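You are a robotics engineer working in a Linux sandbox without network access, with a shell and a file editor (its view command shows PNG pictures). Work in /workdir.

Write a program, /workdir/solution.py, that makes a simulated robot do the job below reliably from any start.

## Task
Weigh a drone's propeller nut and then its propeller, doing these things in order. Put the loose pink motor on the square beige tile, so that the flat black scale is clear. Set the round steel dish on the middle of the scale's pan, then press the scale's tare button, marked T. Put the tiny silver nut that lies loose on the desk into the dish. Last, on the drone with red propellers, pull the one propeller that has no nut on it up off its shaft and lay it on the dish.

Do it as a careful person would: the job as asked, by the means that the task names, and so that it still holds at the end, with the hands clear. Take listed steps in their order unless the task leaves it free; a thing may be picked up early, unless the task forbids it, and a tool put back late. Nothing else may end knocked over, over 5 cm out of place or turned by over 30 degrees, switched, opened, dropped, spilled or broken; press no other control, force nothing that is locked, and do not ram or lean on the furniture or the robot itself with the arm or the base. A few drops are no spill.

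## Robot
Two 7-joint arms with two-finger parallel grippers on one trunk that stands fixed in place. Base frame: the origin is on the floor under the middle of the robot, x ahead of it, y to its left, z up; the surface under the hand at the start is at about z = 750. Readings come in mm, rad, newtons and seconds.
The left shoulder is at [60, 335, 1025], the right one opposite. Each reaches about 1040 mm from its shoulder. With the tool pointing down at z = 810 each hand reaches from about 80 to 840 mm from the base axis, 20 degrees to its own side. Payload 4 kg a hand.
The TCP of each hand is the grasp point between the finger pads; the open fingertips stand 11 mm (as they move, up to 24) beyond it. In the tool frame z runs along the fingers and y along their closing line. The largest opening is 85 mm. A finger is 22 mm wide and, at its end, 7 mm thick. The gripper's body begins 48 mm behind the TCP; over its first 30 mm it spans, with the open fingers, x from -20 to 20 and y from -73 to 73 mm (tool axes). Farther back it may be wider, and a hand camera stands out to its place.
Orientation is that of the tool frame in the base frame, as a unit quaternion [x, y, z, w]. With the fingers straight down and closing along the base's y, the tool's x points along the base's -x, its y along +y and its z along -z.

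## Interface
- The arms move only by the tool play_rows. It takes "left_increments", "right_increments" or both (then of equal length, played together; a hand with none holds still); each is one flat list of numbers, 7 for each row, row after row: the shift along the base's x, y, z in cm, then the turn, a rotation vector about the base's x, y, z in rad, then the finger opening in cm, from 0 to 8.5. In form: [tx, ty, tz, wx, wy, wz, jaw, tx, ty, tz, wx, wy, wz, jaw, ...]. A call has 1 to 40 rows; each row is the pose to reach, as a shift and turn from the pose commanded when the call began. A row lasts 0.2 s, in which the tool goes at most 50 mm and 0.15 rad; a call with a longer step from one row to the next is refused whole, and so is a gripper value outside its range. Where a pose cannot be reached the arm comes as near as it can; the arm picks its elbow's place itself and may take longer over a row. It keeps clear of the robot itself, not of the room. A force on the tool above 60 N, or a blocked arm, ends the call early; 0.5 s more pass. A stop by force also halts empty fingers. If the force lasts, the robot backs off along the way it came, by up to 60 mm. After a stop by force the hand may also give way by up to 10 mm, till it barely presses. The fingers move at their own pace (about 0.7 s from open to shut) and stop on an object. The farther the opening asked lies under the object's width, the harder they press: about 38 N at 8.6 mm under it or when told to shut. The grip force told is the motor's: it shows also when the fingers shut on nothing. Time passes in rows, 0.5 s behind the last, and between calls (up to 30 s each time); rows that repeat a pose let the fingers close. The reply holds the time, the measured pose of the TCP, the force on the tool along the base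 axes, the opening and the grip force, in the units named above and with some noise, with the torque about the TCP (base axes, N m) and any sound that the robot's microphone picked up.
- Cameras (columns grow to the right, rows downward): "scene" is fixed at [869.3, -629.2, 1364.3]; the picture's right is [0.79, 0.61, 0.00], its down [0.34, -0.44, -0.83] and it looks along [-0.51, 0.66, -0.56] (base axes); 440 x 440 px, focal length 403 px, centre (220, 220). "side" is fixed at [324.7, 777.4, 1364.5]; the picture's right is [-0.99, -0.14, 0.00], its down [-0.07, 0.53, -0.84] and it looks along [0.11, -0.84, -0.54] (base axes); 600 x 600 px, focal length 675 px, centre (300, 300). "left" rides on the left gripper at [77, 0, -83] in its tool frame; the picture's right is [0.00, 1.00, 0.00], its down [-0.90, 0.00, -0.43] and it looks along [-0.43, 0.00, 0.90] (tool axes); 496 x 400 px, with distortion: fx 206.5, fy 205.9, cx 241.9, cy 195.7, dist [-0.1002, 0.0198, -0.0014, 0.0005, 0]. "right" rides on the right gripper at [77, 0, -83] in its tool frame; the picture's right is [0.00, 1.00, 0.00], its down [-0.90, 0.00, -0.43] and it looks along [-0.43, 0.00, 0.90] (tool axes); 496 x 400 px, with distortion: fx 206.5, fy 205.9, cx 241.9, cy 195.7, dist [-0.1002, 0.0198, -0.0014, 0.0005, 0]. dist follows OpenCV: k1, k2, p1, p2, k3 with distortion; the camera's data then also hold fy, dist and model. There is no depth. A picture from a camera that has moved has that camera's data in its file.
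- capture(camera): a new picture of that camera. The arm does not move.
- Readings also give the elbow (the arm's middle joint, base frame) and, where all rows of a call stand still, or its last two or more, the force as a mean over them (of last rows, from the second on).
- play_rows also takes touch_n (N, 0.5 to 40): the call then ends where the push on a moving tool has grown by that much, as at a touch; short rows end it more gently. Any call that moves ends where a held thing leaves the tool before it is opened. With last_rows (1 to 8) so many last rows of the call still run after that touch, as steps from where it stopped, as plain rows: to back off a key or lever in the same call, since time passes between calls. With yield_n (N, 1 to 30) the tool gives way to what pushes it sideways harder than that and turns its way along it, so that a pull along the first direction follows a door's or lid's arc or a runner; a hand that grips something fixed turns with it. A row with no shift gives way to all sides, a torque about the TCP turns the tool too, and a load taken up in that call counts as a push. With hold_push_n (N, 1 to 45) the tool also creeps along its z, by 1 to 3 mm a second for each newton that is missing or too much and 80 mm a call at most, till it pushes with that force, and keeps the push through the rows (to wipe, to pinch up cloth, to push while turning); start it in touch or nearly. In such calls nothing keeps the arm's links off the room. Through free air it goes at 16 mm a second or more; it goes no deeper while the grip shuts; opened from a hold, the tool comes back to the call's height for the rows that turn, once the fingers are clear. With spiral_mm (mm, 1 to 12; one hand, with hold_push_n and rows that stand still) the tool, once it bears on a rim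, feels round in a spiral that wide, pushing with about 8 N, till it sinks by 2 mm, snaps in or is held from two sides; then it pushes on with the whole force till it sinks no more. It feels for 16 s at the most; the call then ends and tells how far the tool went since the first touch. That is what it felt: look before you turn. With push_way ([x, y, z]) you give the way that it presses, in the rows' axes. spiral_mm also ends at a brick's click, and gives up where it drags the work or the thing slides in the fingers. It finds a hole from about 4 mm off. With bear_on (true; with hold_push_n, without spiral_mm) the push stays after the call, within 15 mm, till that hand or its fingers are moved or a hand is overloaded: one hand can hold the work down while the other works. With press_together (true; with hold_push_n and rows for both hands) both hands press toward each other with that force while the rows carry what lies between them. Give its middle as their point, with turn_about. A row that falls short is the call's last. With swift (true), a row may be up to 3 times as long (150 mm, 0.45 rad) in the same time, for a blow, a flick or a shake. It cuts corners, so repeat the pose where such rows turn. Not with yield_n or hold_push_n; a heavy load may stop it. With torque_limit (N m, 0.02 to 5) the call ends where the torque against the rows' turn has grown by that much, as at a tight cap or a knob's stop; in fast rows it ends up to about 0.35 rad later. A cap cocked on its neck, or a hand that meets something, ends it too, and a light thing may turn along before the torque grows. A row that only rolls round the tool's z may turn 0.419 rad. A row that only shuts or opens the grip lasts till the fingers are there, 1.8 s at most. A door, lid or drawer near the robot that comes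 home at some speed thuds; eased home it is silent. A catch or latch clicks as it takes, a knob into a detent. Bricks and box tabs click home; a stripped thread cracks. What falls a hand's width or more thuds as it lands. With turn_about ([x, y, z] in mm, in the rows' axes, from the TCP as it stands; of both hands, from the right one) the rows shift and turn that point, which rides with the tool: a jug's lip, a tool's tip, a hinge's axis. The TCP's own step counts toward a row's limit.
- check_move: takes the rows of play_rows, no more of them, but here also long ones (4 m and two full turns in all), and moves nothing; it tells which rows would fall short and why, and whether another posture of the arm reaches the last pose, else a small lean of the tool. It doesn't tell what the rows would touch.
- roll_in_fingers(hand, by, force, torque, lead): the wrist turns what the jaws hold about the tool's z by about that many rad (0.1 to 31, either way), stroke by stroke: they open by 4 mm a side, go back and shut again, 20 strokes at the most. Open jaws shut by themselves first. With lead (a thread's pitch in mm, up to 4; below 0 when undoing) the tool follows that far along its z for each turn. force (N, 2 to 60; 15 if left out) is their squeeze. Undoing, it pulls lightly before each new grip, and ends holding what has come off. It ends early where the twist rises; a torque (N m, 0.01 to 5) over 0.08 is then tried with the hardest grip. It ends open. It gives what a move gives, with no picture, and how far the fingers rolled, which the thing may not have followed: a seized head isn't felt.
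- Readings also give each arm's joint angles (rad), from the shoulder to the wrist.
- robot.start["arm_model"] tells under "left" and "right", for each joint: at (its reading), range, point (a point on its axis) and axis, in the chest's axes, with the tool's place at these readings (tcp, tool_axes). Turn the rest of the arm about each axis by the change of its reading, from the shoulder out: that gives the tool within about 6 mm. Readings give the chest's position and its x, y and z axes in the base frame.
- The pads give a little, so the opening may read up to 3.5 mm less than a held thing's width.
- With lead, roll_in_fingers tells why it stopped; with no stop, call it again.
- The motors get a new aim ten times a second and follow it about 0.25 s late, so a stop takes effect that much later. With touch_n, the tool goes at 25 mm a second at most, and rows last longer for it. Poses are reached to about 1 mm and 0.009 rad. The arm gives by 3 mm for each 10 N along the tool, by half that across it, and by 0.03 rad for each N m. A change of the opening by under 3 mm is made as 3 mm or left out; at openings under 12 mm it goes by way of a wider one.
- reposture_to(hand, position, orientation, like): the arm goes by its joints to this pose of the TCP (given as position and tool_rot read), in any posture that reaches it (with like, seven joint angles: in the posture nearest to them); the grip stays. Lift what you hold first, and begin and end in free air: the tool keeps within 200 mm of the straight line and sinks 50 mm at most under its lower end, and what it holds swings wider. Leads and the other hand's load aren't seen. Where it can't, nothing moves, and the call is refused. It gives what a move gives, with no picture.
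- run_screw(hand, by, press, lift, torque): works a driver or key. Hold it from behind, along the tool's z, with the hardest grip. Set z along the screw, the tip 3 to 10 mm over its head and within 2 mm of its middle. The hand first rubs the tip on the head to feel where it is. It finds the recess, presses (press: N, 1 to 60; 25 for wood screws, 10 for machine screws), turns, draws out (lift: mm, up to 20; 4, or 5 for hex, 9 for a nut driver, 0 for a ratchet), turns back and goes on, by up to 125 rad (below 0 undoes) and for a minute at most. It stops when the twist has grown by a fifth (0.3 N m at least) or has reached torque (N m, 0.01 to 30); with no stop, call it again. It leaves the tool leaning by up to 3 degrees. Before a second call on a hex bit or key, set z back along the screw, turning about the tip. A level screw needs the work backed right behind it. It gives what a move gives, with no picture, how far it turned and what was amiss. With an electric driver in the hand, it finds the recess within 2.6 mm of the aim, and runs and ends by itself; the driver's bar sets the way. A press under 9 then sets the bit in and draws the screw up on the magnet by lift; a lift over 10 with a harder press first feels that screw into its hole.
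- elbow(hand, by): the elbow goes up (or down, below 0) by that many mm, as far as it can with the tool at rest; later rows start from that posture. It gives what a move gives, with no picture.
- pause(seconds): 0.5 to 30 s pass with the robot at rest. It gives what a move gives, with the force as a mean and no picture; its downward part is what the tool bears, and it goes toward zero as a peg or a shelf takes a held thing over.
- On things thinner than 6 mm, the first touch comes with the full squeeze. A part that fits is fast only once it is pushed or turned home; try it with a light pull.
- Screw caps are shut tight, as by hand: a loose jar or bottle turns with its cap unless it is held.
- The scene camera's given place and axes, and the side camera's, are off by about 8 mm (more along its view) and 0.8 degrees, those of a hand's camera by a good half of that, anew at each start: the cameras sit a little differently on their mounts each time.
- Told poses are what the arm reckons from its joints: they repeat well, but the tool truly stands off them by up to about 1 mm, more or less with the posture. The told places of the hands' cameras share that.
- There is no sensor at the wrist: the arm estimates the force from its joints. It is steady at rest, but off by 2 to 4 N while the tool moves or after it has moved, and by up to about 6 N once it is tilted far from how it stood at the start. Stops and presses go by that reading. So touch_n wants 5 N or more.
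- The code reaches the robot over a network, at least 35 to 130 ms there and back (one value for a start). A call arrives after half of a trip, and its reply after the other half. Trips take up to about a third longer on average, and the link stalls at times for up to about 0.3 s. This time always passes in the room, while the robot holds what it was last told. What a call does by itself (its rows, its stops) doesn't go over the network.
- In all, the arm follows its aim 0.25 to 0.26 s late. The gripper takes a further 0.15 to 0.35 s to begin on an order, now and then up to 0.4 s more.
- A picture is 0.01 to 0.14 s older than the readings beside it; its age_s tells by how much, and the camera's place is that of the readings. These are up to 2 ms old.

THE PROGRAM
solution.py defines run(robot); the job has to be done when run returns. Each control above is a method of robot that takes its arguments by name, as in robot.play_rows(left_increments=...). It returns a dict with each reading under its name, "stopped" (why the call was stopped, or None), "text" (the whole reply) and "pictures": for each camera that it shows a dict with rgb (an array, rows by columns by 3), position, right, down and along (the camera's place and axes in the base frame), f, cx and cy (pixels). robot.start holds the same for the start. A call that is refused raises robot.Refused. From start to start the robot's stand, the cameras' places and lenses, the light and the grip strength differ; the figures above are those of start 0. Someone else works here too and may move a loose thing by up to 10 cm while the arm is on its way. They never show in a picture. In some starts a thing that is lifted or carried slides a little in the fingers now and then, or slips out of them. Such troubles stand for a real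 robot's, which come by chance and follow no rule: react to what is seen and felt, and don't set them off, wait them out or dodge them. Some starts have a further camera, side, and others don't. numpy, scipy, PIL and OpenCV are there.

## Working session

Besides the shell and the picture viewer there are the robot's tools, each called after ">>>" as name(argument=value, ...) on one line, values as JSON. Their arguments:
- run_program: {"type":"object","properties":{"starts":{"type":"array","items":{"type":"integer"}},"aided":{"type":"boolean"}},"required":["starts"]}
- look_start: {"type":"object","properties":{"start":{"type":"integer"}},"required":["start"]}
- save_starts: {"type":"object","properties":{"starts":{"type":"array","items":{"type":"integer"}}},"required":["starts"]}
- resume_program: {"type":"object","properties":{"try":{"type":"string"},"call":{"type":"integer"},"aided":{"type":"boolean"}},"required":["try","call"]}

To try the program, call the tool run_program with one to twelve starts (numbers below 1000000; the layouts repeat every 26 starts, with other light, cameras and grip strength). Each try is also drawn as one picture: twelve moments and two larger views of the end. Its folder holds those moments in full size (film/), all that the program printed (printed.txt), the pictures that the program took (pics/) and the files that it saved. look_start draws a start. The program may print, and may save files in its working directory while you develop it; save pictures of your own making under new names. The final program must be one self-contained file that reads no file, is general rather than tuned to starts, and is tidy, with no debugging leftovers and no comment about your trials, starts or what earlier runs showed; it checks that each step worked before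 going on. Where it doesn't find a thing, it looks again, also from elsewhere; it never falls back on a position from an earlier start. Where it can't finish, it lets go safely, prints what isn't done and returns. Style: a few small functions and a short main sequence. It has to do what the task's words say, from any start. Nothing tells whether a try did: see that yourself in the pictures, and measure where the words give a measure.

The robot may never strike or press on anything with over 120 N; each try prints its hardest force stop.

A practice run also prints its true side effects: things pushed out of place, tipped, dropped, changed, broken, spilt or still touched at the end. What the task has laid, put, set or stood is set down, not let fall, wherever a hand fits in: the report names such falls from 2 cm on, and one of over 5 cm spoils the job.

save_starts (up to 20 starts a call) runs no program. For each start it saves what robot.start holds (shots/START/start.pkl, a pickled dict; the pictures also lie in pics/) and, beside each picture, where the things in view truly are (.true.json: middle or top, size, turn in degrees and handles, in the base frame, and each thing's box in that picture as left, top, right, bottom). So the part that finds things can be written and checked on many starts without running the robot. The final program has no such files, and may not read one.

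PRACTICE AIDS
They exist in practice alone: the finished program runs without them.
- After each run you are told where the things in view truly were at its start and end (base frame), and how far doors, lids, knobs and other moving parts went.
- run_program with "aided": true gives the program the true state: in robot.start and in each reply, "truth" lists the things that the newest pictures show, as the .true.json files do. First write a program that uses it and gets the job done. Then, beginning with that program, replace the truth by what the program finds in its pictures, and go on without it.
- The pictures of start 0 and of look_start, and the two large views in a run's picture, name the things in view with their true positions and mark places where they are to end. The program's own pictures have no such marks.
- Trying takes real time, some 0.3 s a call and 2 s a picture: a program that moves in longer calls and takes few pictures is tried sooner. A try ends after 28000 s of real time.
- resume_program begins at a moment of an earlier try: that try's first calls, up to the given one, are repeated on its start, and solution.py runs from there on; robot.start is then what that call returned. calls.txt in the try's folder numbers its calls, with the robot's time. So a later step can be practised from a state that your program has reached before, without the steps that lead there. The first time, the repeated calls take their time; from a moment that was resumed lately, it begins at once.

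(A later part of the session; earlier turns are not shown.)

```bash
cd /workdir; cat > summ.py <<'E'
import json,pickle,glob,sys
for s in range(30):
    try: st=pickle.load(open(f'shots/{s}/start.pkl','rb'))
    except: continue
    T={}
    for f in glob.glob(f'shots/{s}/pics/*.true.json'):
        for t in json.load(open(f))['things']:
            T[(t['name'],tuple(t.get('centre',t.get('top'))))]=t
    print('==',s,st['left_position'],st['right_position'],list(st['pictures']), st['pictures']['left']['f'],st['pictures']['left']['rgb'].shape)
    for (n,c),t in T.items():
        if any(k in n for k in ['strap','socket']): continue
        print('   ',n,c,t.get('size',''),t.get('yaw',''),t.get('foot_top_z',''))
E
python3 summ.py | head -220
```

```text
== 0 [420.7, 185.6, 1081.5] [410.8, -206.3, 1078.3] ['scene', 'right', 'left', 'side'] 206.5 (400, 496, 3)
    spare 2306 motor (390.0, 50.0, 774.0) [22.0, 39.0, 12.0] -90.0 [768.0, 780.0]
    ceramic charging tile (750.0, -10.0, 756.0) [100.0, 100.0] -90.0 
    parts dish (380.0, 240.0, 762.0) [84.0, 82.0, 24.0] -90.0 [750.0, 774.0]
    kitchen scale pan (398.0, 50.0, 768.0) [146.0, 140.0] -90.0 
    kitchen scale tare button (294.0, -5.0, 769.0)   
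    propeller nut (410.0, -100.0, 754.0) [8.0, 10.0, 7.0] -90.0 [750.0, 757.0]
    nut dish (380.0, 240.0, 757.0) [49.0, 49.0] -90.0 
    red drone nose starboard motor (365.0, -241.0, 776.0)   
    red nose starboard propeller (358.0, -250.0, 786.0) [107.0, 109.0, 8.0] -90.0 [782.0, 790.0]
    propeller nut (497.0, -263.0, 794.0) [8.0, 10.0, 7.0] -90.0 [790.0, 797.0]
    red tail starboard propeller (494.0, -251.0, 786.0) [103.0, 111.0, 8.0] -90.0 [782.0, 790.0]
    red drone tail starboard motor (497.0, -263.0, 776.0)   
== 1 [421.4, 183.8, 1074.1] [490.8, -235.2, 1044.6] ['scene', 'right', 'left', 'side'] 206.5 (400, 496, 3)
    spare 2306 motor (440.0, 50.0, 774.0) [22.0, 39.0, 12.0] -90.0 [768.0, 780.0]
    ceramic charging tile (800.0, -10.0, 756.0) [100.0, 100.0] -90.0 
    parts dish (430.0, 240.0, 762.0) [84.0, 82.0, 24.0] -90.0 [750.0, 774.0]
    kitchen scale pan (448.0, 50.0, 768.0) [146.0, 140.0] -90.0 
    kitchen scale tare button (344.0, -5.0, 769.0)   
    propeller nut (460.0, -100.0, 754.0) [8.0, 10.0, 7.0] -90.0 [750.0, 757.0]
    nut dish (430.0, 240.0, 757.0) [49.0, 49.0] -90.0 
    red drone nose starboard motor (415.0, -241.0, 776.0)   
    propeller nut (547.0, -263.0, 794.0) [8.0, 10.0, 7.0] -90.0 [790.0, 797.0]
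    red tail starboard propeller (544.0, -251.0, 786.0) [103.0, 111.0, 8.0] -90.0 [782.0, 790.0]
    red nose starboard propeller (408.0, -250.0, 786.0) [107.0, 109.0, 8.0] -90.0 [782.0, 790.0]
    red drone tail starboard motor (547.0, -263.0, 776.0)   
== 2 [494.2, 225.8, 1007.9] [515.9, -170.1, 996.6] ['scene', 'right', 'left', 'side'] 206.5 (400, 496, 3)
    spare 2306 motor (390.0, 100.0, 774.0) [22.0, 39.0, 12.0] -90.0 [768.0, 780.0]
    ceramic charging tile (750.0, 40.0, 756.0) [100.0, 100.0] -90.0 
    parts dish (380.0, 290.0, 762.0) [84.0, 82.0, 24.0] -90.0 [750.0, 774.0]
    kitchen scale pan (398.0, 100.0, 768.0) [146.0, 140.0] -90.0 
    kitchen scale tare button (294.0, 45.0, 769.0)   
    propeller nut (410.0, -50.0, 754.0) [8.0, 10.0, 7.0] -90.0 [750.0, 757.0]
    nut dish (380.0, 290.0, 757.0) [49.0, 49.0] -90.0 
    red drone nose starboard motor (365.0, -191.0, 776.0)   
    propeller nut (497.0, -213.0, 794.0) [8.0, 10.0, 7.0] -90.0 [790.0, 797.0]
    red tail starboard propeller (494.0, -201.0, 786.0) [103.0, 111.0, 8.0] -90.0 [782.0, 790.0]
    red drone tail starboard motor (497.0, -213.0, 776.0)   
    second speaker (678.0, -100.0, 837.0) [144.0, 111.0, 175.0] -86.0 [750.0, 925.0]
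== 3 [509.4, 190.2, 1045.7] [416.5, -195.9, 1080.7] ['scene', 'right', 'left', 'side'] 206.5 (400, 496, 3)
    spare 2306 motor (390.0, 50.0, 774.0) [22.0, 39.0, 12.0] -90.0 [768.0, 780.0]
    ceramic charging tile (750.0, -10.0, 756.0) [100.0, 100.0] -90.0 
    parts dish (380.0, 240.0, 762.0) [84.0, 82.0, 24.0] -90.0 [750.0, 774.0]
    kitchen scale pan (398.0, 50.0, 768.0) [146.0, 140.0] -90.0 
    kitchen scale tare button (294.0, -5.0, 769.0)   
    propeller nut (410.0, -100.0, 754.0) [8.0, 10.0, 7.0] -90.0 [750.0, 757.0]
    nut dish (380.0, 240.0, 757.0) [49.0, 49.0] -90.0 
    red drone nose starboard motor (365.0, -241.0, 776.0)   
    yellow battery (545.0, 150.0, 768.0) [74.0, 35.0, 36.0] -90.0 [750.0, 786.0]
    battery checker (565.0, 250.0, 766.0) [48.0, 84.0, 32.0] 0.0 [750.0, 782.0]
    red nose starboard propeller (358.0, -250.0, 786.0) [107.0, 109.0, 8.0] -90.0 [782.0, 790.0]
    propeller nut (497.0, -263.0, 794.0) [8.0, 10.0, 7.0] -90.0 [790.0, 797.0]
    blue battery (635.0, 150.0, 766.0) [74.0, 35.0, 33.0] -90.0 [750.0, 783.0]
    charge lead plug (612.0, 214.0, 754.0) [16.0, 8.0, 23.0] -180.0 [750.0, 758.0]
    radio pitch stick (626.0, 364.0, 814.0)   
== 4 [445.1, 114.5, 1063.5] [467.3, -277.7, 1076.9] ['scene', 'right', 'left', 'side'] 206.5 (400, 496, 3)
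    spare 2306 motor (440.0, 50.0, 774.0) [22.0, 39.0, 12.0] -90.0 [768.0, 780.0]
    ceramic charging tile (800.0, -10.0, 756.0) [100.0, 100.0] -90.0 
    parts dish (430.0, 240.0, 762.0) [84.0, 82.0, 24.0] -90.0 [750.0, 774.0]
    kitchen scale pan (448.0, 50.0, 768.0) [146.0, 140.0] -90.0 
    kitchen scale tare button (344.0, -5.0, 769.0)   
    propeller nut (460.0, -100.0, 754.0) [8.0, 10.0, 7.0] -90.0 [750.0, 757.0]
    nut dish (430.0, 240.0, 757.0) [49.0, 49.0] -90.0 
    red drone nose starboard motor (415.0, -241.0, 776.0)   
    spare 2306 motor bell (448.0, 50.0, 787.0)   
    propeller nut (547.0, -263.0, 794.0) [8.0, 10.0, 7.0] -90.0 [790.0, 797.0]
    red nose starboard propeller (408.0, -250.0, 786.0) [107.0, 109.0, 8.0] -90.0 [782.0, 790.0]
    red tail starboard propeller (544.0, -251.0, 786.0) [103.0, 111.0, 8.0] -90.0 [782.0, 790.0]
== 5 [486.6, 241.0, 1031.0] [531.8, -237.1, 1007.3] ['scene', 'right', 'left', 'side'] 206.5 (400, 496, 3)
    spare 2306 motor (390.0, 100.0, 774.0) [22.0, 39.0, 12.0] -90.0 [768.0, 780.0]
    ceramic charging tile (750.0, 40.0, 756.0) [100.0, 100.0] -90.0 
    parts dish (380.0, 290.0, 762.0) [84.0, 82.0, 24.0] -90.0 [750.0, 774.0]
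    kitchen scale pan (398.0, 100.0, 768.0) [146.0, 140.0] -90.0 
    kitchen scale tare button (294.0, 45.0, 769.0)   
    propeller nut (410.0, -50.0, 754.0) [8.0, 10.0, 7.0] -90.0 [750.0, 757.0]
    nut dish (380.0, 290.0, 757.0) [49.0, 49.0] -90.0 
    red drone nose starboard motor (365.0, -191.0, 776.0)   
    propeller nut (497.0, -213.0, 794.0) [8.0, 10.0, 7.0] -90.0 [790.0, 797.0]
    red tail starboard propeller (494.0, -201.0, 786.0) [103.0, 111.0, 8.0] -90.0 [782.0, 790.0]
    red drone power wires (504.0, -306.0, 788.0)   
    red drone tail starboard motor (497.0, -213.0, 776.0)   
== 6 [437.5, 141.8, 1065.2] [530.2, -335.3, 1010.0] ['scene', 'right', 'left', 'side'] 206.5 (400, 496, 3)
    spare 2306 motor (390.0, 50.0, 774.0) [22.0, 39.0, 12.0] -90.0 [768.0, 780.0]
    ceramic charging tile (750.0, -10.0, 756.0) [100.0, 100.0] -90.0 
    parts dish (380.0, 240.0, 762.0) [84.0, 82.0, 24.0] -90.0 [750.0, 774.0]
    kitchen scale pan (398.0, 50.0, 768.0) [146.0, 140.0] -90.0 
    kitchen scale tare button (294.0, -5.0, 769.0)   
    propeller nut (410.0, -100.0, 754.0) [8.0, 10.0, 7.0] -90.0 [750.0, 757.0]
    nut dish (380.0, 240.0, 757.0) [49.0, 49.0] -90.0 
    red drone nose starboard motor (365.0, -241.0, 776.0)   
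    red drone power wires (504.0, -356.0, 788.0)   
    propeller nut (497.0, -263.0, 794.0) [8.0, 10.0, 7.0] -90.0 [790.0, 797.0]
    red tail starboard propeller (494.0, -251.0, 786.0) [103.0, 111.0, 8.0] -90.0 [782.0, 790.0]
== 7 [506.0, 197.1, 984.1] [499.3, -215.4, 1060.1] ['scene', 'right', 'left', 'side'] 206.5 (400, 496, 3)
    spare 2306 motor (440.0, 50.0, 774.0) [22.0, 39.0, 12.0] -90.0 [768.0, 780.0]
    ceramic charging tile (800.0, -10.0, 756.0) [100.0, 100.0] -90.0 
    parts dish (430.0, 240.0, 762.0) [84.0, 82.0, 24.0] -90.0 [750.0, 774.0]
    kitchen scale pan (448.0, 50.0, 768.0) [146.0, 140.0] -90.0 
    kitchen scale tare button (344.0, -5.0, 769.0)   
    propeller nut (460.0, -100.0, 754.0) [8.0, 10.0, 7.0] -90.0 [750.0, 757.0]
    nut dish (430.0, 240.0, 757.0) [49.0, 49.0] -90.0 
    red drone nose starboard motor (415.0, -241.0, 776.0)   
    yellow battery (595.0, 150.0, 768.0) [74.0, 35.0, 36.0] -90.0 [750.0, 786.0]
    spare 2306 motor bell (448.0, 50.0, 787.0)   
    battery checker (615.0, 250.0, 766.0) [48.0, 84.0, 32.0] 0.0 [750.0, 782.0]
    propeller nut (547.0, -263.0, 794.0) [8.0, 10.0, 7.0] -90.0 [790.0, 797.0]
    kitchen scale (430.0, 50.0, 759.0) [170.0, 220.0, 18.0] -90.0 [750.0, 768.0]
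    charge lead plug (662.0, 214.0, 754.0) [16.0, 8.0, 23.0] 180.0 [750.0, 758.0]
    red tail starboard propeller (544.0, -251.0, 786.0) [103.0, 111.0, 8.0] -90.0 [782.0, 790.0]
== 8 [506.1, 198.3, 984.2] [518.1, -165.1, 974.9] ['scene', 'right', 'left', 'side'] 206.5 (400, 496, 3)
    spare 2306 motor (390.0, 100.0, 774.0) [22.0, 39.0, 12.0] -90.0 [768.0, 780.0]
    ceramic charging tile (750.0, 40.0, 756.0) [100.0, 100.0] -90.0 
    parts dish (380.0, 290.0, 762.0) [84.0, 82.0, 24.0] -90.0 [750.0, 774.0]
    kitchen scale pan (398.0, 100.0, 768.0) [146.0, 140.0] -90.0 
    kitchen scale tare button (294.0, 45.0, 769.0)   
    propeller nut (410.0, -50.0, 754.0) [8.0, 10.0, 7.0] -90.0 [750.0, 757.0]
    nut dish (380.0, 290.0, 757.0) [49.0, 49.0] -90.0 
    red drone nose starboard motor (365.0, -191.0, 776.0)   
    propeller nut (497.0, -213.0, 794.0) [8.0, 10.0, 7.0] -90.0 [790.0, 797.0]
    red tail starboard propeller (494.0, -201.0, 786.0) [103.0, 111.0, 8.0] -90.0 [782.0, 790.0]
    red drone tail starboard motor (497.0, -213.0, 776.0)   
    yellow battery (545.0, 200.0, 768.0) [74.0, 35.0, 36.0] -90.0 [750.0, 786.0]
    second speaker (678.0, -100.0, 837.0) [144.0, 111.0, 175.0] -86.0 [750.0, 925.0]
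== 9 [442.3, 124.3, 1056.6] [465.1, -280.9, 1009.4] ['scene', 'right', 'left', 'side'] 206.5 (400, 496, 3)
    spare 2306 motor (390.0, 50.0, 774.0) [22.0, 39.0, 12.0] -90.0 [768.0, 780.0]
    ceramic charging tile (750.0, -10.0, 756.0) [100.0, 100.0] -90.0 
    parts dish (380.0, 240.0, 762.0) [84.0, 82.0, 24.0] -90.0 [750.0, 774.0]
    kitchen scale pan (398.0, 50.0, 768.0) [146.0, 140.0] -90.0 
    kitchen scale tare button (294.0, -5.0, 769.0)   
    propeller nut (410.0, -100.0, 754.0) [8.0, 10.0, 7.0] -90.0 [750.0, 757.0]
    nut dish (380.0, 240.0, 757.0) [49.0, 49.0] -90.0 
    red drone nose starboard motor (365.0, -241.0, 776.0)   
    propeller nut (497.0, -263.0, 794.0) [8.0, 10.0, 7.0] -90.0 [790.0, 797.0]
    red tail starboard propeller (494.0, -251.0, 786.0) [103.0, 111.0, 8.0] -90.0 [782.0, 790.0]
    red drone tail starboard motor (497.0, -263.0, 776.0)   
== 10 [515.7, 170.9, 1003.4] [532.8, -326.1, 1002.3] ['scene', 'right', 'left', 'side'] 206.5 (400, 496, 3)
    spare 2306 motor (440.0, 50.0, 774.0) [22.0, 39.0, 12.0] -90.0 [768.0, 780.0]
    ceramic charging tile (800.0, -10.0, 756.0) [100.0, 100.0] -90.0 
    parts dish (430.0, 240.0, 762.0) [84.0, 82.0, 24.0] -90.0 [750.0, 774.0]
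    kitchen scale pan (448.0, 50.0, 768.0) [146.0, 140.0] -90.0 
    kitchen scale tare button (344.0, -5.0, 769.0)   
    propeller nut (460.0, -100.0, 754.0) [8.0, 10.0, 7.0] -90.0 [750.0, 757.0]
    nut dish (430.0, 240.0, 757.0) [49.0, 49.0] -90.0 
    red drone nose starboard motor (415.0, -241.0, 776.0)   
    red drone power wires (554.0, -356.0, 788.0)   
    propeller nut (547.0, -263.0, 794.0) [8.0, 10.0, 7.0] -90.0 [790.0, 797.0]
    red tail starboard propeller (544.0, -251.0, 786.0) [103.0, 111.0, 8.0] -90.0 [782.0, 790.0]
== 11 [480.2, 254.6, 1023.8] [427.6, -169.3, 1058.6] ['scene', 'right', 'left', 'side'] 206.5 (400, 496, 3)
    spare 2306 motor (390.0, 100.0, 774.0) [22.0, 39.0, 12.0] -90.0 [768.0, 780.0]
    ceramic charging tile (750.0, 40.0, 756.0) [100.0, 100.0] -90.0 
    parts dish (380.0, 290.0, 762.0) [84.0, 82.0, 24.0] -90.0 [750.0, 774.0]
    kitchen scale pan (398.0, 100.0, 768.0) [146.0, 140.0] -90.0 
    kitchen scale tare button (294.0, 45.0, 769.0)   
    propeller nut (410.0, -50.0, 754.0) [8.0, 10.0, 7.0] -90.0 [750.0, 757.0]
    nut dish (380.0, 290.0, 757.0) [49.0, 49.0] -90.0 
    red drone nose starboard motor (365.0, -191.0, 776.0)   
    yellow battery (545.0, 200.0, 768.0) [74.0, 35.0, 36.0] -90.0 [750.0, 786.0]
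    propeller nut (497.0, -213.0, 794.0) [8.0, 10.0, 7.0] -90.0 [790.0, 797.0]
    red nose starboard propeller (358.0, -200.0, 786.0) [107.0, 109.0, 8.0] -90.0 [782.0, 790.0]
    battery checker (565.0, 300.0, 766.0) [48.0, 84.0, 32.0] 0.0 [750.0, 782.0]
    red tail starboard propeller (494.0, -201.0, 786.0) [103.0, 111.0, 8.0] -90.0 [782.0, 790.0]
    spare 2306 motor bell (398.0, 100.0, 787.0)   
== 12 [500.6, 211.9, 998.3] [456.6, -294.3, 1036.3] ['scene', 'right', 'left', 'side'] 206.5 (400, 496, 3)
    spare 2306 motor (390.0, 50.0, 774.0) [22.0, 39.0, 12.0] -90.0 [768.0, 780.0]
    ceramic charging tile (750.0, -10.0, 756.0) [100.0, 100.0] -90.0 
    parts dish (380.0, 240.0, 762.0) [84.0, 82.0, 24.0] -90.0 [750.0, 774.0]
    kitchen scale pan (398.0, 50.0, 768.0) [146.0, 140.0] -90.0 
    kitchen scale tare button (294.0, -5.0, 769.0)   
    propeller nut (410.0, -100.0, 754.0) [8.0, 10.0, 7.0] -90.0 [750.0, 757.0]
    nut dish (380.0, 240.0, 757.0) [49.0, 49.0] -90.0 
    red drone nose starboard motor (365.0, -241.0, 776.0)   
    yellow battery (545.0, 150.0, 768.0) [74.0, 35.0, 36.0] -90.0 [750.0, 786.0]
    propeller nut (497.0, -263.0, 794.0) [8.0, 10.0, 7.0] -90.0 [790.0, 797.0]
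    battery checker (565.0, 250.0, 766.0) [48.0, 84.0, 32.0] 0.0 [750.0, 782.0]
    red tail starboard propeller (494.0, -251.0, 786.0) [103.0, 111.0, 8.0] -90.0 [782.0, 790.0]
== 13 [433.8, 152.7, 1069.5] [485.5, -244.6, 1047.8] ['scene', 'right', 'left', 'side'] 206.5 (400, 496, 3)
    spare 2306 motor (440.0, 50.0, 774.0) [22.0, 39.0, 12.0] -90.0 [768.0, 780.0]
    ceramic charging tile (800.0, -10.0, 756.0) [100.0, 100.0] -90.0 
    parts dish (430.0, 240.0, 762.0) [84.0, 82.0, 24.0] -90.0 [750.0, 774.0]
    kitchen scale pan (448.0, 50.0, 768.0) [146.0, 140.0] -90.0 
    kitchen scale tare button (344.0, -5.0, 769.0)   
    propeller nut (460.0, -100.0, 754.0) [8.0, 10.0, 7.0] -90.0 [750.0, 757.0]
    nut dish (430.0, 240.0, 757.0) [49.0, 49.0] -90.0 
    red drone nose starboard motor (415.0, -241.0, 776.0)   
    propeller nut (547.0, -263.0, 794.0) [8.0, 10.0, 7.0] -90.0 [790.0, 797.0]
    red tail starboard propeller (544.0, -251.0, 786.0) [103.0, 111.0, 8.0] -90.0 [782.0, 790.0]
    red nose starboard propeller (408.0, -250.0, 786.0) [107.0, 109.0, 8.0] -90.0 [782.0, 790.0]
    red drone tail starboard motor (547.0, -263.0, 776.0)   
== 14 [559.7, 282.9, 982.0] [521.5, -152.6, 1029.2] ['scene', 'right', 'left', 'side'] 206.5 (400, 496, 3)
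    spare 2306 motor (390.0, 100.0, 774.0) [22.0, 39.0, 12.0] -90.0 [768.0, 780.0]
    ceramic charging tile (750.0, 40.0, 756.0) [100.0, 100.0] -90.0 
    parts dish (380.0, 290.0, 762.0) [84.0, 82.0, 24.0] -90.0 [750.0, 774.0]
    kitchen scale pan (398.0, 100.0, 768.0) [146.0, 140.0] -90.0 
    kitchen scale tare button (294.0, 45.0, 769.0)   
    propeller nut (410.0, -50.0, 754.0) [8.0, 10.0, 7.0] -90.0 [750.0, 757.0]
    nut dish (380.0, 290.0, 757.0) [49.0, 49.0] -90.0 
    red drone nose starboard motor (365.0, -191.0, 776.0)   
    radio pitch stick (626.0, 414.0, 814.0)   
    battery checker (565.0, 300.0, 766.0) [48.0, 84.0, 32.0] 0.0 [750.0, 782.0]
    yellow battery (545.0, 200.0, 768.0) [74.0, 35.0, 36.0] -90.0 [750.0, 786.0]
    charge lead plug (612.0, 264.0, 754.0) [16.0, 8.0, 23.0] 180.0 [750.0, 758.0]
    blue battery (635.0, 200.0, 766.0) [74.0, 35.0, 33.0] -90.0 [750.0, 783.0]
    radio roll gimbal (626.0, 414.0, 788.0)   
    propeller nut (497.0, -213.0, 794.0) [8.0, 10.0, 7.0] -90.0 [790.0, 797.0]
    charge lead (637.0, 319.0, 753.0)   
== 15 [502.8, 204.5, 1051.9] [461.7, -286.8, 1079.8] ['scene', 'right', 'left', 'side'] 206.5 (400, 496, 3)
    spare 2306 motor (390.0, 50.0, 774.0) [22.0, 39.0, 12.0] -90.0 [768.0, 780.0]
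    ceramic charging tile (750.0, -10.0, 756.0) [100.0, 100.0] -90.0 
    parts dish (380.0, 240.0, 762.0) [84.0, 82.0, 24.0] -90.0 [750.0, 774.0]
    kitchen scale pan (398.0, 50.0, 768.0) [146.0, 140.0] -90.0 
    kitchen scale tare button (294.0, -5.0, 769.0)   
    propeller nut (410.0, -100.0, 754.0) [8.0, 10.0, 7.0] -90.0 [750.0, 757.0]
    nut dish (380.0, 240.0, 757.0) [49.0, 49.0] -90.0 
    red drone nose starboard motor (365.0, -241.0, 776.0)   
    propeller nut (497.0, -263.0, 794.0) [8.0, 10.0, 7.0] -90.0 [790.0, 797.0]
    yellow battery (545.0, 150.0, 768.0) [74.0, 35.0, 36.0] -90.0 [750.0, 786.0]
    red tail starboard propeller (494.0, -251.0, 786.0) [103.0, 111.0, 8.0] -90.0 [782.0, 790.0]
== 16 [521.9, 150.8, 1020.4] [480.5, -253.8, 1041.2] ['scene', 'right', 'left', 'side'] 206.5 (400, 496, 3)
    spare 2306 motor (440.0, 50.0, 774.0) [22.0, 39.0, 12.0] -90.0 [768.0, 780.0]
    ceramic charging tile (800.0, -10.0, 756.0) [100.0, 100.0] -90.0 
```

```bash
cd /workdir; cat > summ.py <<'E'
import json,pickle,glob,sys
allT={}
for s in range(30):
    try: st=pickle.load(open(f'shots/{s}/start.pkl','rb'))
    except: continue
    T={}
    for f in glob.glob(f'shots/{s}/pics/*.true.json'):
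        for t in json.load(open(f))['things']:
            T[(t['name'],tuple(t.get('centre',t.get('top'))))]=t
    pan=[c for (n,c) in T if n=='kitchen scale pan'][0]
    print('==',s,st['left_position'],st['right_position'],list(st['pictures']), st['chest position'],[ (n[:10],c) for (n,c) in T if n in('spare 2306 motor','ceramic charging tile','parts dish','kitchen scale pan','propeller nut')])
    for (n,c),t in T.items():
        allT[(n,c[0]-pan[0]+398,c[1]-pan[1]+50,c[2])]=t
for k,t in sorted(allT.items()): print(k,t.get('size',''),t.get('yaw',''),t.get('foot_top_z',''))
E
python3 summ.py; cat > mont.py <<'E'
import sys,cv2,numpy as np
def mont(ims,cols,out,sc=1):
    h=max(i.shape[0] for i in ims);w=max(i.shape[1] for i in ims)
    rows=(len(ims)+cols-1)//cols
    M=np.zeros((rows*h,cols*w,3),np.uint8)
    for k,i in enumerate(ims): M[k//cols*h:k//cols*h+i.shape[0],k%cols*w:k%cols*w+i.shape[1]]=i
    if sc!=1: M=cv2.resize(M,None,fx=sc,fy=sc,interpolation=cv2.INTER_CUBIC if sc>1 else cv2.INTER_AREA)
    cv2.imwrite(out,M)
if __name__=='__main__':
    mont([cv2.imread(f) for f in sys.argv[4:]],int(sys.argv[2]),sys.argv[1],float(sys.argv[3]))
E
mkdir -p v; python3 mont.py v/a.png 4 1 shots/{0,1,2,3,4,5,6,7,8,9,10,11}/pics/000_right.png;  python3 mont.py v/b.png 4 1 shots/{0,1,2,3,4,5,6,7,8,9,10,11}/pics/000_scene.png; python3 mont.py v/c.png 1 2.5 shots/0/pics/000_side.png
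```

```text
== 0 [420.7, 185.6, 1081.5] [410.8, -206.3, 1078.3] ['scene', 'right', 'left', 'side'] [-0.1, -0.1, 1024.7] [('spare 2306', (390.0, 50.0, 774.0)), ('ceramic ch', (750.0, -10.0, 756.0)), ('parts dish', (380.0, 240.0, 762.0)), ('kitchen sc', (398.0, 50.0, 768.0)), ('propeller ', (410.0, -100.0, 754.0)), ('propeller ', (497.0, -263.0, 794.0))]
== 1 [421.4, 183.8, 1074.1] [490.8, -235.2, 1044.6] ['scene', 'right', 'left', 'side'] [0.1, 0.1, 1024.9] [('spare 2306', (440.0, 50.0, 774.0)), ('ceramic ch', (800.0, -10.0, 756.0)), ('parts dish', (430.0, 240.0, 762.0)), ('kitchen sc', (448.0, 50.0, 768.0)), ('propeller ', (460.0, -100.0, 754.0)), ('propeller ', (547.0, -263.0, 794.0))]
== 2 [494.2, 225.8, 1007.9] [515.9, -170.1, 996.6] ['scene', 'right', 'left', 'side'] [0.1, 0.1, 1024.8] [('spare 2306', (390.0, 100.0, 774.0)), ('ceramic ch', (750.0, 40.0, 756.0)), ('parts dish', (380.0, 290.0, 762.0)), ('kitchen sc', (398.0, 100.0, 768.0)), ('propeller ', (410.0, -50.0, 754.0)), ('propeller ', (497.0, -213.0, 794.0))]
== 3 [509.4, 190.2, 1045.7] [416.5, -195.9, 1080.7] ['scene', 'right', 'left', 'side'] [0.0, 0.0, 1025.0] [('spare 2306', (390.0, 50.0, 774.0)), ('ceramic ch', (750.0, -10.0, 756.0)), ('parts dish', (380.0, 240.0, 762.0)), ('kitchen sc', (398.0, 50.0, 768.0)), ('propeller ', (410.0, -100.0, 754.0)), ('propeller ', (497.0, -263.0, 794.0))]
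== 4 [445.1, 114.5, 1063.5] [467.3, -277.7, 1076.9] ['scene', 'right', 'left', 'side'] [0.0, -0.1, 1025.0] [('spare 2306', (440.0, 50.0, 774.0)), ('ceramic ch', (800.0, -10.0, 756.0)), ('parts dish', (430.0, 240.0, 762.0)), ('kitchen sc', (448.0, 50.0, 768.0)), ('propeller ', (460.0, -100.0, 754.0)), ('propeller ', (547.0, -263.0, 794.0))]
== 5 [486.6, 241.0, 1031.0] [531.8, -237.1, 1007.3] ['scene', 'right', 'left', 'side'] [-0.1, -0.0, 1024.9] [('spare 2306', (390.0, 100.0, 774.0)), ('ceramic ch', (750.0, 40.0, 756.0)), ('parts dish', (380.0, 290.0, 762.0)), ('kitchen sc', (398.0, 100.0, 768.0)), ('propeller ', (410.0, -50.0, 754.0)), ('propeller ', (497.0, -213.0, 794.0))]
== 6 [437.5, 141.8, 1065.2] [530.2, -335.3, 1010.0] ['scene', 'right', 'left', 'side'] [-0.1, 0.0, 1024.8] [('spare 2306', (390.0, 50.0, 774.0)), ('ceramic ch', (750.0, -10.0, 756.0)), ('parts dish', (380.0, 240.0, 762.0)), ('kitchen sc', (398.0, 50.0, 768.0)), ('propeller ', (410.0, -100.0, 754.0)), ('propeller ', (497.0, -263.0, 794.0))]
== 7 [506.0, 197.1, 984.1] [499.3, -215.4, 1060.1] ['scene', 'right', 'left', 'side'] [0.1, -0.0, 1024.7] [('spare 2306', (440.0, 50.0, 774.0)), ('ceramic ch', (800.0, -10.0, 756.0)), ('parts dish', (430.0, 240.0, 762.0)), ('kitchen sc', (448.0, 50.0, 768.0)), ('propeller ', (460.0, -100.0, 754.0)), ('propeller ', (547.0, -263.0, 794.0))]
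== 8 [506.1, 198.3, 984.2] [518.1, -165.1, 974.9] ['scene', 'right', 'left', 'side'] [-0.1, 0.1, 1024.9] [('spare 2306', (390.0, 100.0, 774.0)), ('ceramic ch', (750.0, 40.0, 756.0)), ('parts dish', (380.0, 290.0, 762.0)), ('kitchen sc', (398.0, 100.0, 768.0)), ('propeller ', (410.0, -50.0, 754.0)), ('propeller ', (497.0, -213.0, 794.0))]
== 9 [442.3, 124.3, 1056.6] [465.1, -280.9, 1009.4] ['scene', 'right', 'left', 'side'] [0.2, 0.1, 1024.7] [('spare 2306', (390.0, 50.0, 774.0)), ('ceramic ch', (750.0, -10.0, 756.0)), ('parts dish', (380.0, 240.0, 762.0)), ('kitchen sc', (398.0, 50.0, 768.0)), ('propeller ', (410.0, -100.0, 754.0)), ('propeller ', (497.0, -263.0, 794.0))]
== 10 [515.7, 170.9, 1003.4] [532.8, -326.1, 1002.3] ['scene', 'right', 'left', 'side'] [0.1, 0.1, 1024.8] [('spare 2306', (440.0, 50.0, 774.0)), ('ceramic ch', (800.0, -10.0, 756.0)), ('parts dish', (430.0, 240.0, 762.0)), ('kitchen sc', (448.0, 50.0, 768.0)), ('propeller ', (460.0, -100.0, 754.0)), ('propeller ', (547.0, -263.0, 794.0))]
== 11 [480.2, 254.6, 1023.8] [427.6, -169.3, 1058.6] ['scene', 'right', 'left', 'side'] [-0.2, -0.1, 1024.6] [('spare 2306', (390.0, 100.0, 774.0)), ('ceramic ch', (750.0, 40.0, 756.0)), ('parts dish', (380.0, 290.0, 762.0)), ('kitchen sc', (398.0, 100.0, 768.0)), ('propeller ', (410.0, -50.0, 754.0)), ('propeller ', (497.0, -213.0, 794.0))]
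== 12 [500.6, 211.9, 998.3] [456.6, -294.3, 1036.3] ['scene', 'right', 'left', 'side'] [-0.0, 0.1, 1024.8] [('spare 2306', (390.0, 50.0, 774.0)), ('ceramic ch', (750.0, -10.0, 756.0)), ('parts dish', (380.0, 240.0, 762.0)), ('kitchen sc', (398.0, 50.0, 768.0)), ('propeller ', (410.0, -100.0, 754.0)), ('propeller ', (497.0, -263.0, 794.0))]
== 13 [433.8, 152.7, 1069.5] [485.5, -244.6, 1047.8] ['scene', 'right', 'left', 'side'] [-0.0, -0.1, 1025.0] [('spare 2306', (440.0, 50.0, 774.0)), ('ceramic ch', (800.0, -10.0, 756.0)), ('parts dish', (430.0, 240.0, 762.0)), ('kitchen sc', (448.0, 50.0, 768.0)), ('propeller ', (460.0, -100.0, 754.0)), ('propeller ', (547.0, -263.0, 794.0))]
== 14 [559.7, 282.9, 982.0] [521.5, -152.6, 1029.2] ['scene', 'right', 'left', 'side'] [-0.0, 0.1, 1024.8] [('spare 2306', (390.0, 100.0, 774.0)), ('ceramic ch', (750.0, 40.0, 756.0)), ('parts dish', (380.0, 290.0, 762.0)), ('kitchen sc', (398.0, 100.0, 768.0)), ('propeller ', (410.0, -50.0, 754.0)), ('propeller ', (497.0, -213.0, 794.0))]
== 15 [502.8, 204.5, 1051.9] [461.7, -286.8, 1079.8] ['scene', 'right', 'left', 'side'] [-0.1, -0.2, 1024.8] [('spare 2306', (390.0, 50.0, 774.0)), ('ceramic ch', (750.0, -10.0, 756.0)), ('parts dish', (380.0, 240.0, 762.0)), ('kitchen sc', (398.0, 50.0, 768.0)), ('propeller ', (410.0, -100.0, 754.0)), ('propeller ', (497.0, -263.0, 794.0))]
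== 16 [521.9, 150.8, 1020.4] [480.5, -253.8, 1041.2] ['scene', 'right', 'left', 'side'] [0.1, 0.0, 1024.8] [('spare 2306', (440.0, 50.0, 774.0)), ('ceramic ch', (800.0, -10.0, 756.0)), ('parts dish', (430.0, 240.0, 762.0)), ('kitchen sc', (448.0, 50.0, 768.0)), ('propeller ', (460.0, -100.0, 754.0)), ('propeller ', (547.0, -263.0, 794.0))]
== 17 [488.8, 237.4, 1024.7] [518.3, -163.0, 973.5] ['scene', 'right', 'left', 'side'] [0.2, 0.1, 1024.9] [('spare 2306', (390.0, 100.0, 774.0)), ('ceramic ch', (750.0, 40.0, 756.0)), ('parts dish', (380.0, 290.0, 762.0)), ('kitchen sc', (398.0, 100.0, 768.0)), ('propeller ', (410.0, -50.0, 754.0)), ('propeller ', (497.0, -213.0, 794.0))]
== 18 [447.6, 104.4, 1072.0] [499.4, -214.9, 1030.5] ['scene', 'right', 'left', 'side'] [0.0, 0.0, 1024.8] [('spare 2306', (390.0, 50.0, 774.0)), ('ceramic ch', (750.0, -10.0, 756.0)), ('parts dish', (380.0, 240.0, 762.0)), ('kitchen sc', (398.0, 50.0, 768.0)), ('propeller ', (410.0, -100.0, 754.0)), ('propeller ', (497.0, -263.0, 794.0))]
== 19 [543.1, 237.5, 974.6] [477.3, -259.3, 1015.5] ['scene', 'right', 'left', 'side'] [0.0, -0.1, 1024.6] [('spare 2306', (440.0, 50.0, 774.0)), ('ceramic ch', (800.0, -10.0, 756.0)), ('parts dish', (430.0, 240.0, 762.0)), ('kitchen sc', (448.0, 50.0, 768.0)), ('propeller ', (460.0, -100.0, 754.0)), ('propeller ', (547.0, -263.0, 794.0))]
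== 20 [486.6, 242.1, 1001.5] [509.9, -187.8, 1034.7] ['scene', 'right', 'left', 'side'] [0.0, -0.1, 1024.7] [('spare 2306', (390.0, 100.0, 774.0)), ('ceramic ch', (750.0, 40.0, 756.0)), ('parts dish', (380.0, 290.0, 762.0)), ('kitchen sc', (398.0, 100.0, 768.0)), ('propeller ', (410.0, -50.0, 754.0)), ('propeller ', (497.0, -213.0, 794.0))]
== 21 [528.2, 127.6, 1015.0] [496.7, -220.1, 1004.7] ['scene', 'right', 'left', 'side'] [-0.1, 0.0, 1024.9] [('spare 2306', (440.0, 50.0, 774.0)), ('ceramic ch', (800.0, -10.0, 756.0)), ('parts dish', (430.0, 240.0, 762.0)), ('kitchen sc', (448.0, 50.0, 768.0)), ('propeller ', (460.0, -100.0, 754.0)), ('propeller ', (547.0, -263.0, 794.0))]
== 22 [525.9, 300.4, 1044.2] [434.2, -151.2, 1075.7] ['scene', 'right', 'left', 'side'] [-0.1, -0.1, 1024.8] [('spare 2306', (390.0, 100.0, 774.0)), ('ceramic ch', (750.0, 40.0, 756.0)), ('parts dish', (380.0, 290.0, 762.0)), ('kitchen sc', (398.0, 100.0, 768.0)), ('propeller ', (410.0, -50.0, 754.0)), ('propeller ', (497.0, -213.0, 794.0))]
== 23 [493.7, 226.4, 1018.8] [460.9, -288.2, 1017.7] ['scene', 'right', 'left', 'side'] [-0.1, -0.0, 1025.0] [('spare 2306', (440.0, 50.0, 774.0)), ('ceramic ch', (800.0, -10.0, 756.0)), ('parts dish', (430.0, 240.0, 762.0)), ('kitchen sc', (448.0, 50.0, 768.0)), ('propeller ', (460.0, -100.0, 754.0)), ('propeller ', (547.0, -263.0, 794.0))]
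== 24 [508.4, 192.5, 1004.6] [443.5, -121.6, 1036.5] ['scene', 'right', 'left', 'side'] [-0.0, 0.0, 1024.9] [('spare 2306', (390.0, 100.0, 774.0)), ('ceramic ch', (750.0, 40.0, 756.0)), ('parts dish', (380.0, 290.0, 762.0)), ('kitchen sc', (398.0, 100.0, 768.0)), ('propeller ', (410.0, -50.0, 754.0)), ('propeller ', (497.0, -213.0, 794.0))]
== 25 [475.6, 263.1, 1016.1] [502.5, -208.0, 984.2] ['scene', 'right', 'left', 'side'] [0.0, 0.1, 1024.7] [('spare 2306', (390.0, 100.0, 774.0)), ('ceramic ch', (750.0, 40.0, 756.0)), ('parts dish', (380.0, 290.0, 762.0)), ('kitchen sc', (398.0, 100.0, 768.0)), ('propeller ', (410.0, -50.0, 754.0)), ('propeller ', (497.0, -213.0, 794.0))]
== 26 [421.0, 184.7, 1074.7] [483.1, -249.3, 1060.1] ['scene', 'right', 'left', 'side'] [0.0, -0.1, 1024.8] [('spare 2306', (390.0, 50.0, 774.0)), ('ceramic ch', (750.0, -10.0, 756.0)), ('parts dish', (380.0, 240.0, 762.0)), ('kitchen sc', (398.0, 50.0, 768.0)), ('propeller ', (410.0, -100.0, 754.0)), ('propeller ', (497.0, -263.0, 794.0))]
== 27 [446.4, 109.1, 1048.5] [466.7, -278.0, 1062.7] ['scene', 'right', 'left', 'side'] [-0.0, 0.0, 1025.0] [('spare 2306', (440.0, 50.0, 774.0)), ('ceramic ch', (800.0, -10.0, 756.0)), ('parts dish', (430.0, 240.0, 762.0)), ('kitchen sc', (448.0, 50.0, 768.0)), ('propeller ', (460.0, -100.0, 754.0)), ('propeller ', (547.0, -263.0, 794.0))]
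== 28 [504.0, 203.4, 987.5] [492.7, -229.2, 1056.7] ['scene', 'right', 'left', 'side'] [0.0, -0.1, 1024.8] [('spare 2306', (390.0, 100.0, 774.0)), ('ceramic ch', (750.0, 40.0, 756.0)), ('parts dish', (380.0, 290.0, 762.0)), ('kitchen sc', (398.0, 100.0, 768.0)), ('propeller ', (410.0, -50.0, 754.0)), ('propeller ', (497.0, -213.0, 794.0))]
== 29 [527.7, 128.8, 1025.3] [474.1, -266.1, 1022.8] ['scene', 'right', 'left', 'side'] [0.0, 0.1, 1024.8] [('spare 2306', (390.0, 50.0, 774.0)), ('ceramic ch', (750.0, -10.0, 756.0)), ('parts dish', (380.0, 240.0, 762.0)), ('kitchen sc', (398.0, 50.0, 768.0)), ('propeller ', (410.0, -100.0, 754.0)), ('propeller ', (497.0, -263.0, 794.0))]
('battery checker', 565.0, 250.0, 766.0) [48.0, 84.0, 32.0] 0.0 [750.0, 782.0]
('blue battery', 635.0, 150.0, 766.0) [74.0, 35.0, 33.0] -90.0 [750.0, 783.0]
('ceramic charging tile', 750.0, -10.0, 756.0) [100.0, 100.0] -90.0 
('charge lead', 637.0, 269.0, 753.0)   
('charge lead plug', 612.0, 214.0, 754.0) [16.0, 8.0, 23.0] 180.0 [750.0, 758.0]
('kitchen scale', 380.0, 50.0, 759.0) [170.0, 220.0, 18.0] -90.0 [750.0, 768.0]
('kitchen scale pan', 398.0, 50.0, 768.0) [146.0, 140.0] -90.0 
('kitchen scale tare button', 294.0, -5.0, 769.0)   
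('neck strap', 580.0, -190.0, 763.0)   
('nut dish', 380.0, 240.0, 757.0) [49.0, 49.0] -90.0 
('parts dish', 380.0, 240.0, 762.0) [84.0, 82.0, 24.0] -90.0 [750.0, 774.0]
('propeller nut', 410.0, -100.0, 754.0) [8.0, 10.0, 7.0] -90.0 [750.0, 757.0]
('propeller nut', 497.0, -263.0, 794.0) [8.0, 10.0, 7.0] -90.0 [790.0, 797.0]
('radio pitch stick', 626.0, 364.0, 814.0)   
('radio roll gimbal', 626.0, 364.0, 788.0)   
('red drone nose battery strap', 422.0, -328.0, 790.0)   
('red drone nose starboard motor', 365.0, -241.0, 776.0)   
('red drone nose strap tab', 426.0, -303.0, 796.0)   
('red drone nose strap tab', 427.0, -303.0, 796.0)   
('red drone power socket', 515.0, -351.0, 807.0)   
('red drone power wires', 504.0, -356.0, 788.0)   
('red drone tail battery strap', 461.0, -360.0, 792.0)   
('red drone tail starboard motor', 497.0, -263.0, 776.0)   
('red drone tail strap tab', 457.0, -385.0, 797.0)   
('red nose starboard propeller', 358.0, -250.0, 786.0) [107.0, 109.0, 8.0] -90.0 [782.0, 790.0]
('red tail starboard propeller', 494.0, -251.0, 786.0) [103.0, 111.0, 8.0] -90.0 [782.0, 790.0]
('second speaker', 678.0, -150.0, 837.0) [144.0, 111.0, 175.0] -86.0 [750.0, 925.0]
('spare 2306 motor', 390.0, 50.0, 774.0) [22.0, 39.0, 12.0] -90.0 [768.0, 780.0]
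('spare 2306 motor bell', 398.0, 50.0, 787.0)   
('tied strap bundle', 481.0, -203.0, 770.0) [52.0, 82.0, 32.0] -88.0 [753.0, 788.0]
('yellow battery', 545.0, 150.0, 768.0) [74.0, 35.0, 36.0] -90.0 [750.0, 786.0]
('yellow battery black lead', 543.0, 49.0, 758.0)   
('yellow battery red lead', 551.0, 49.0, 762.0)   
```

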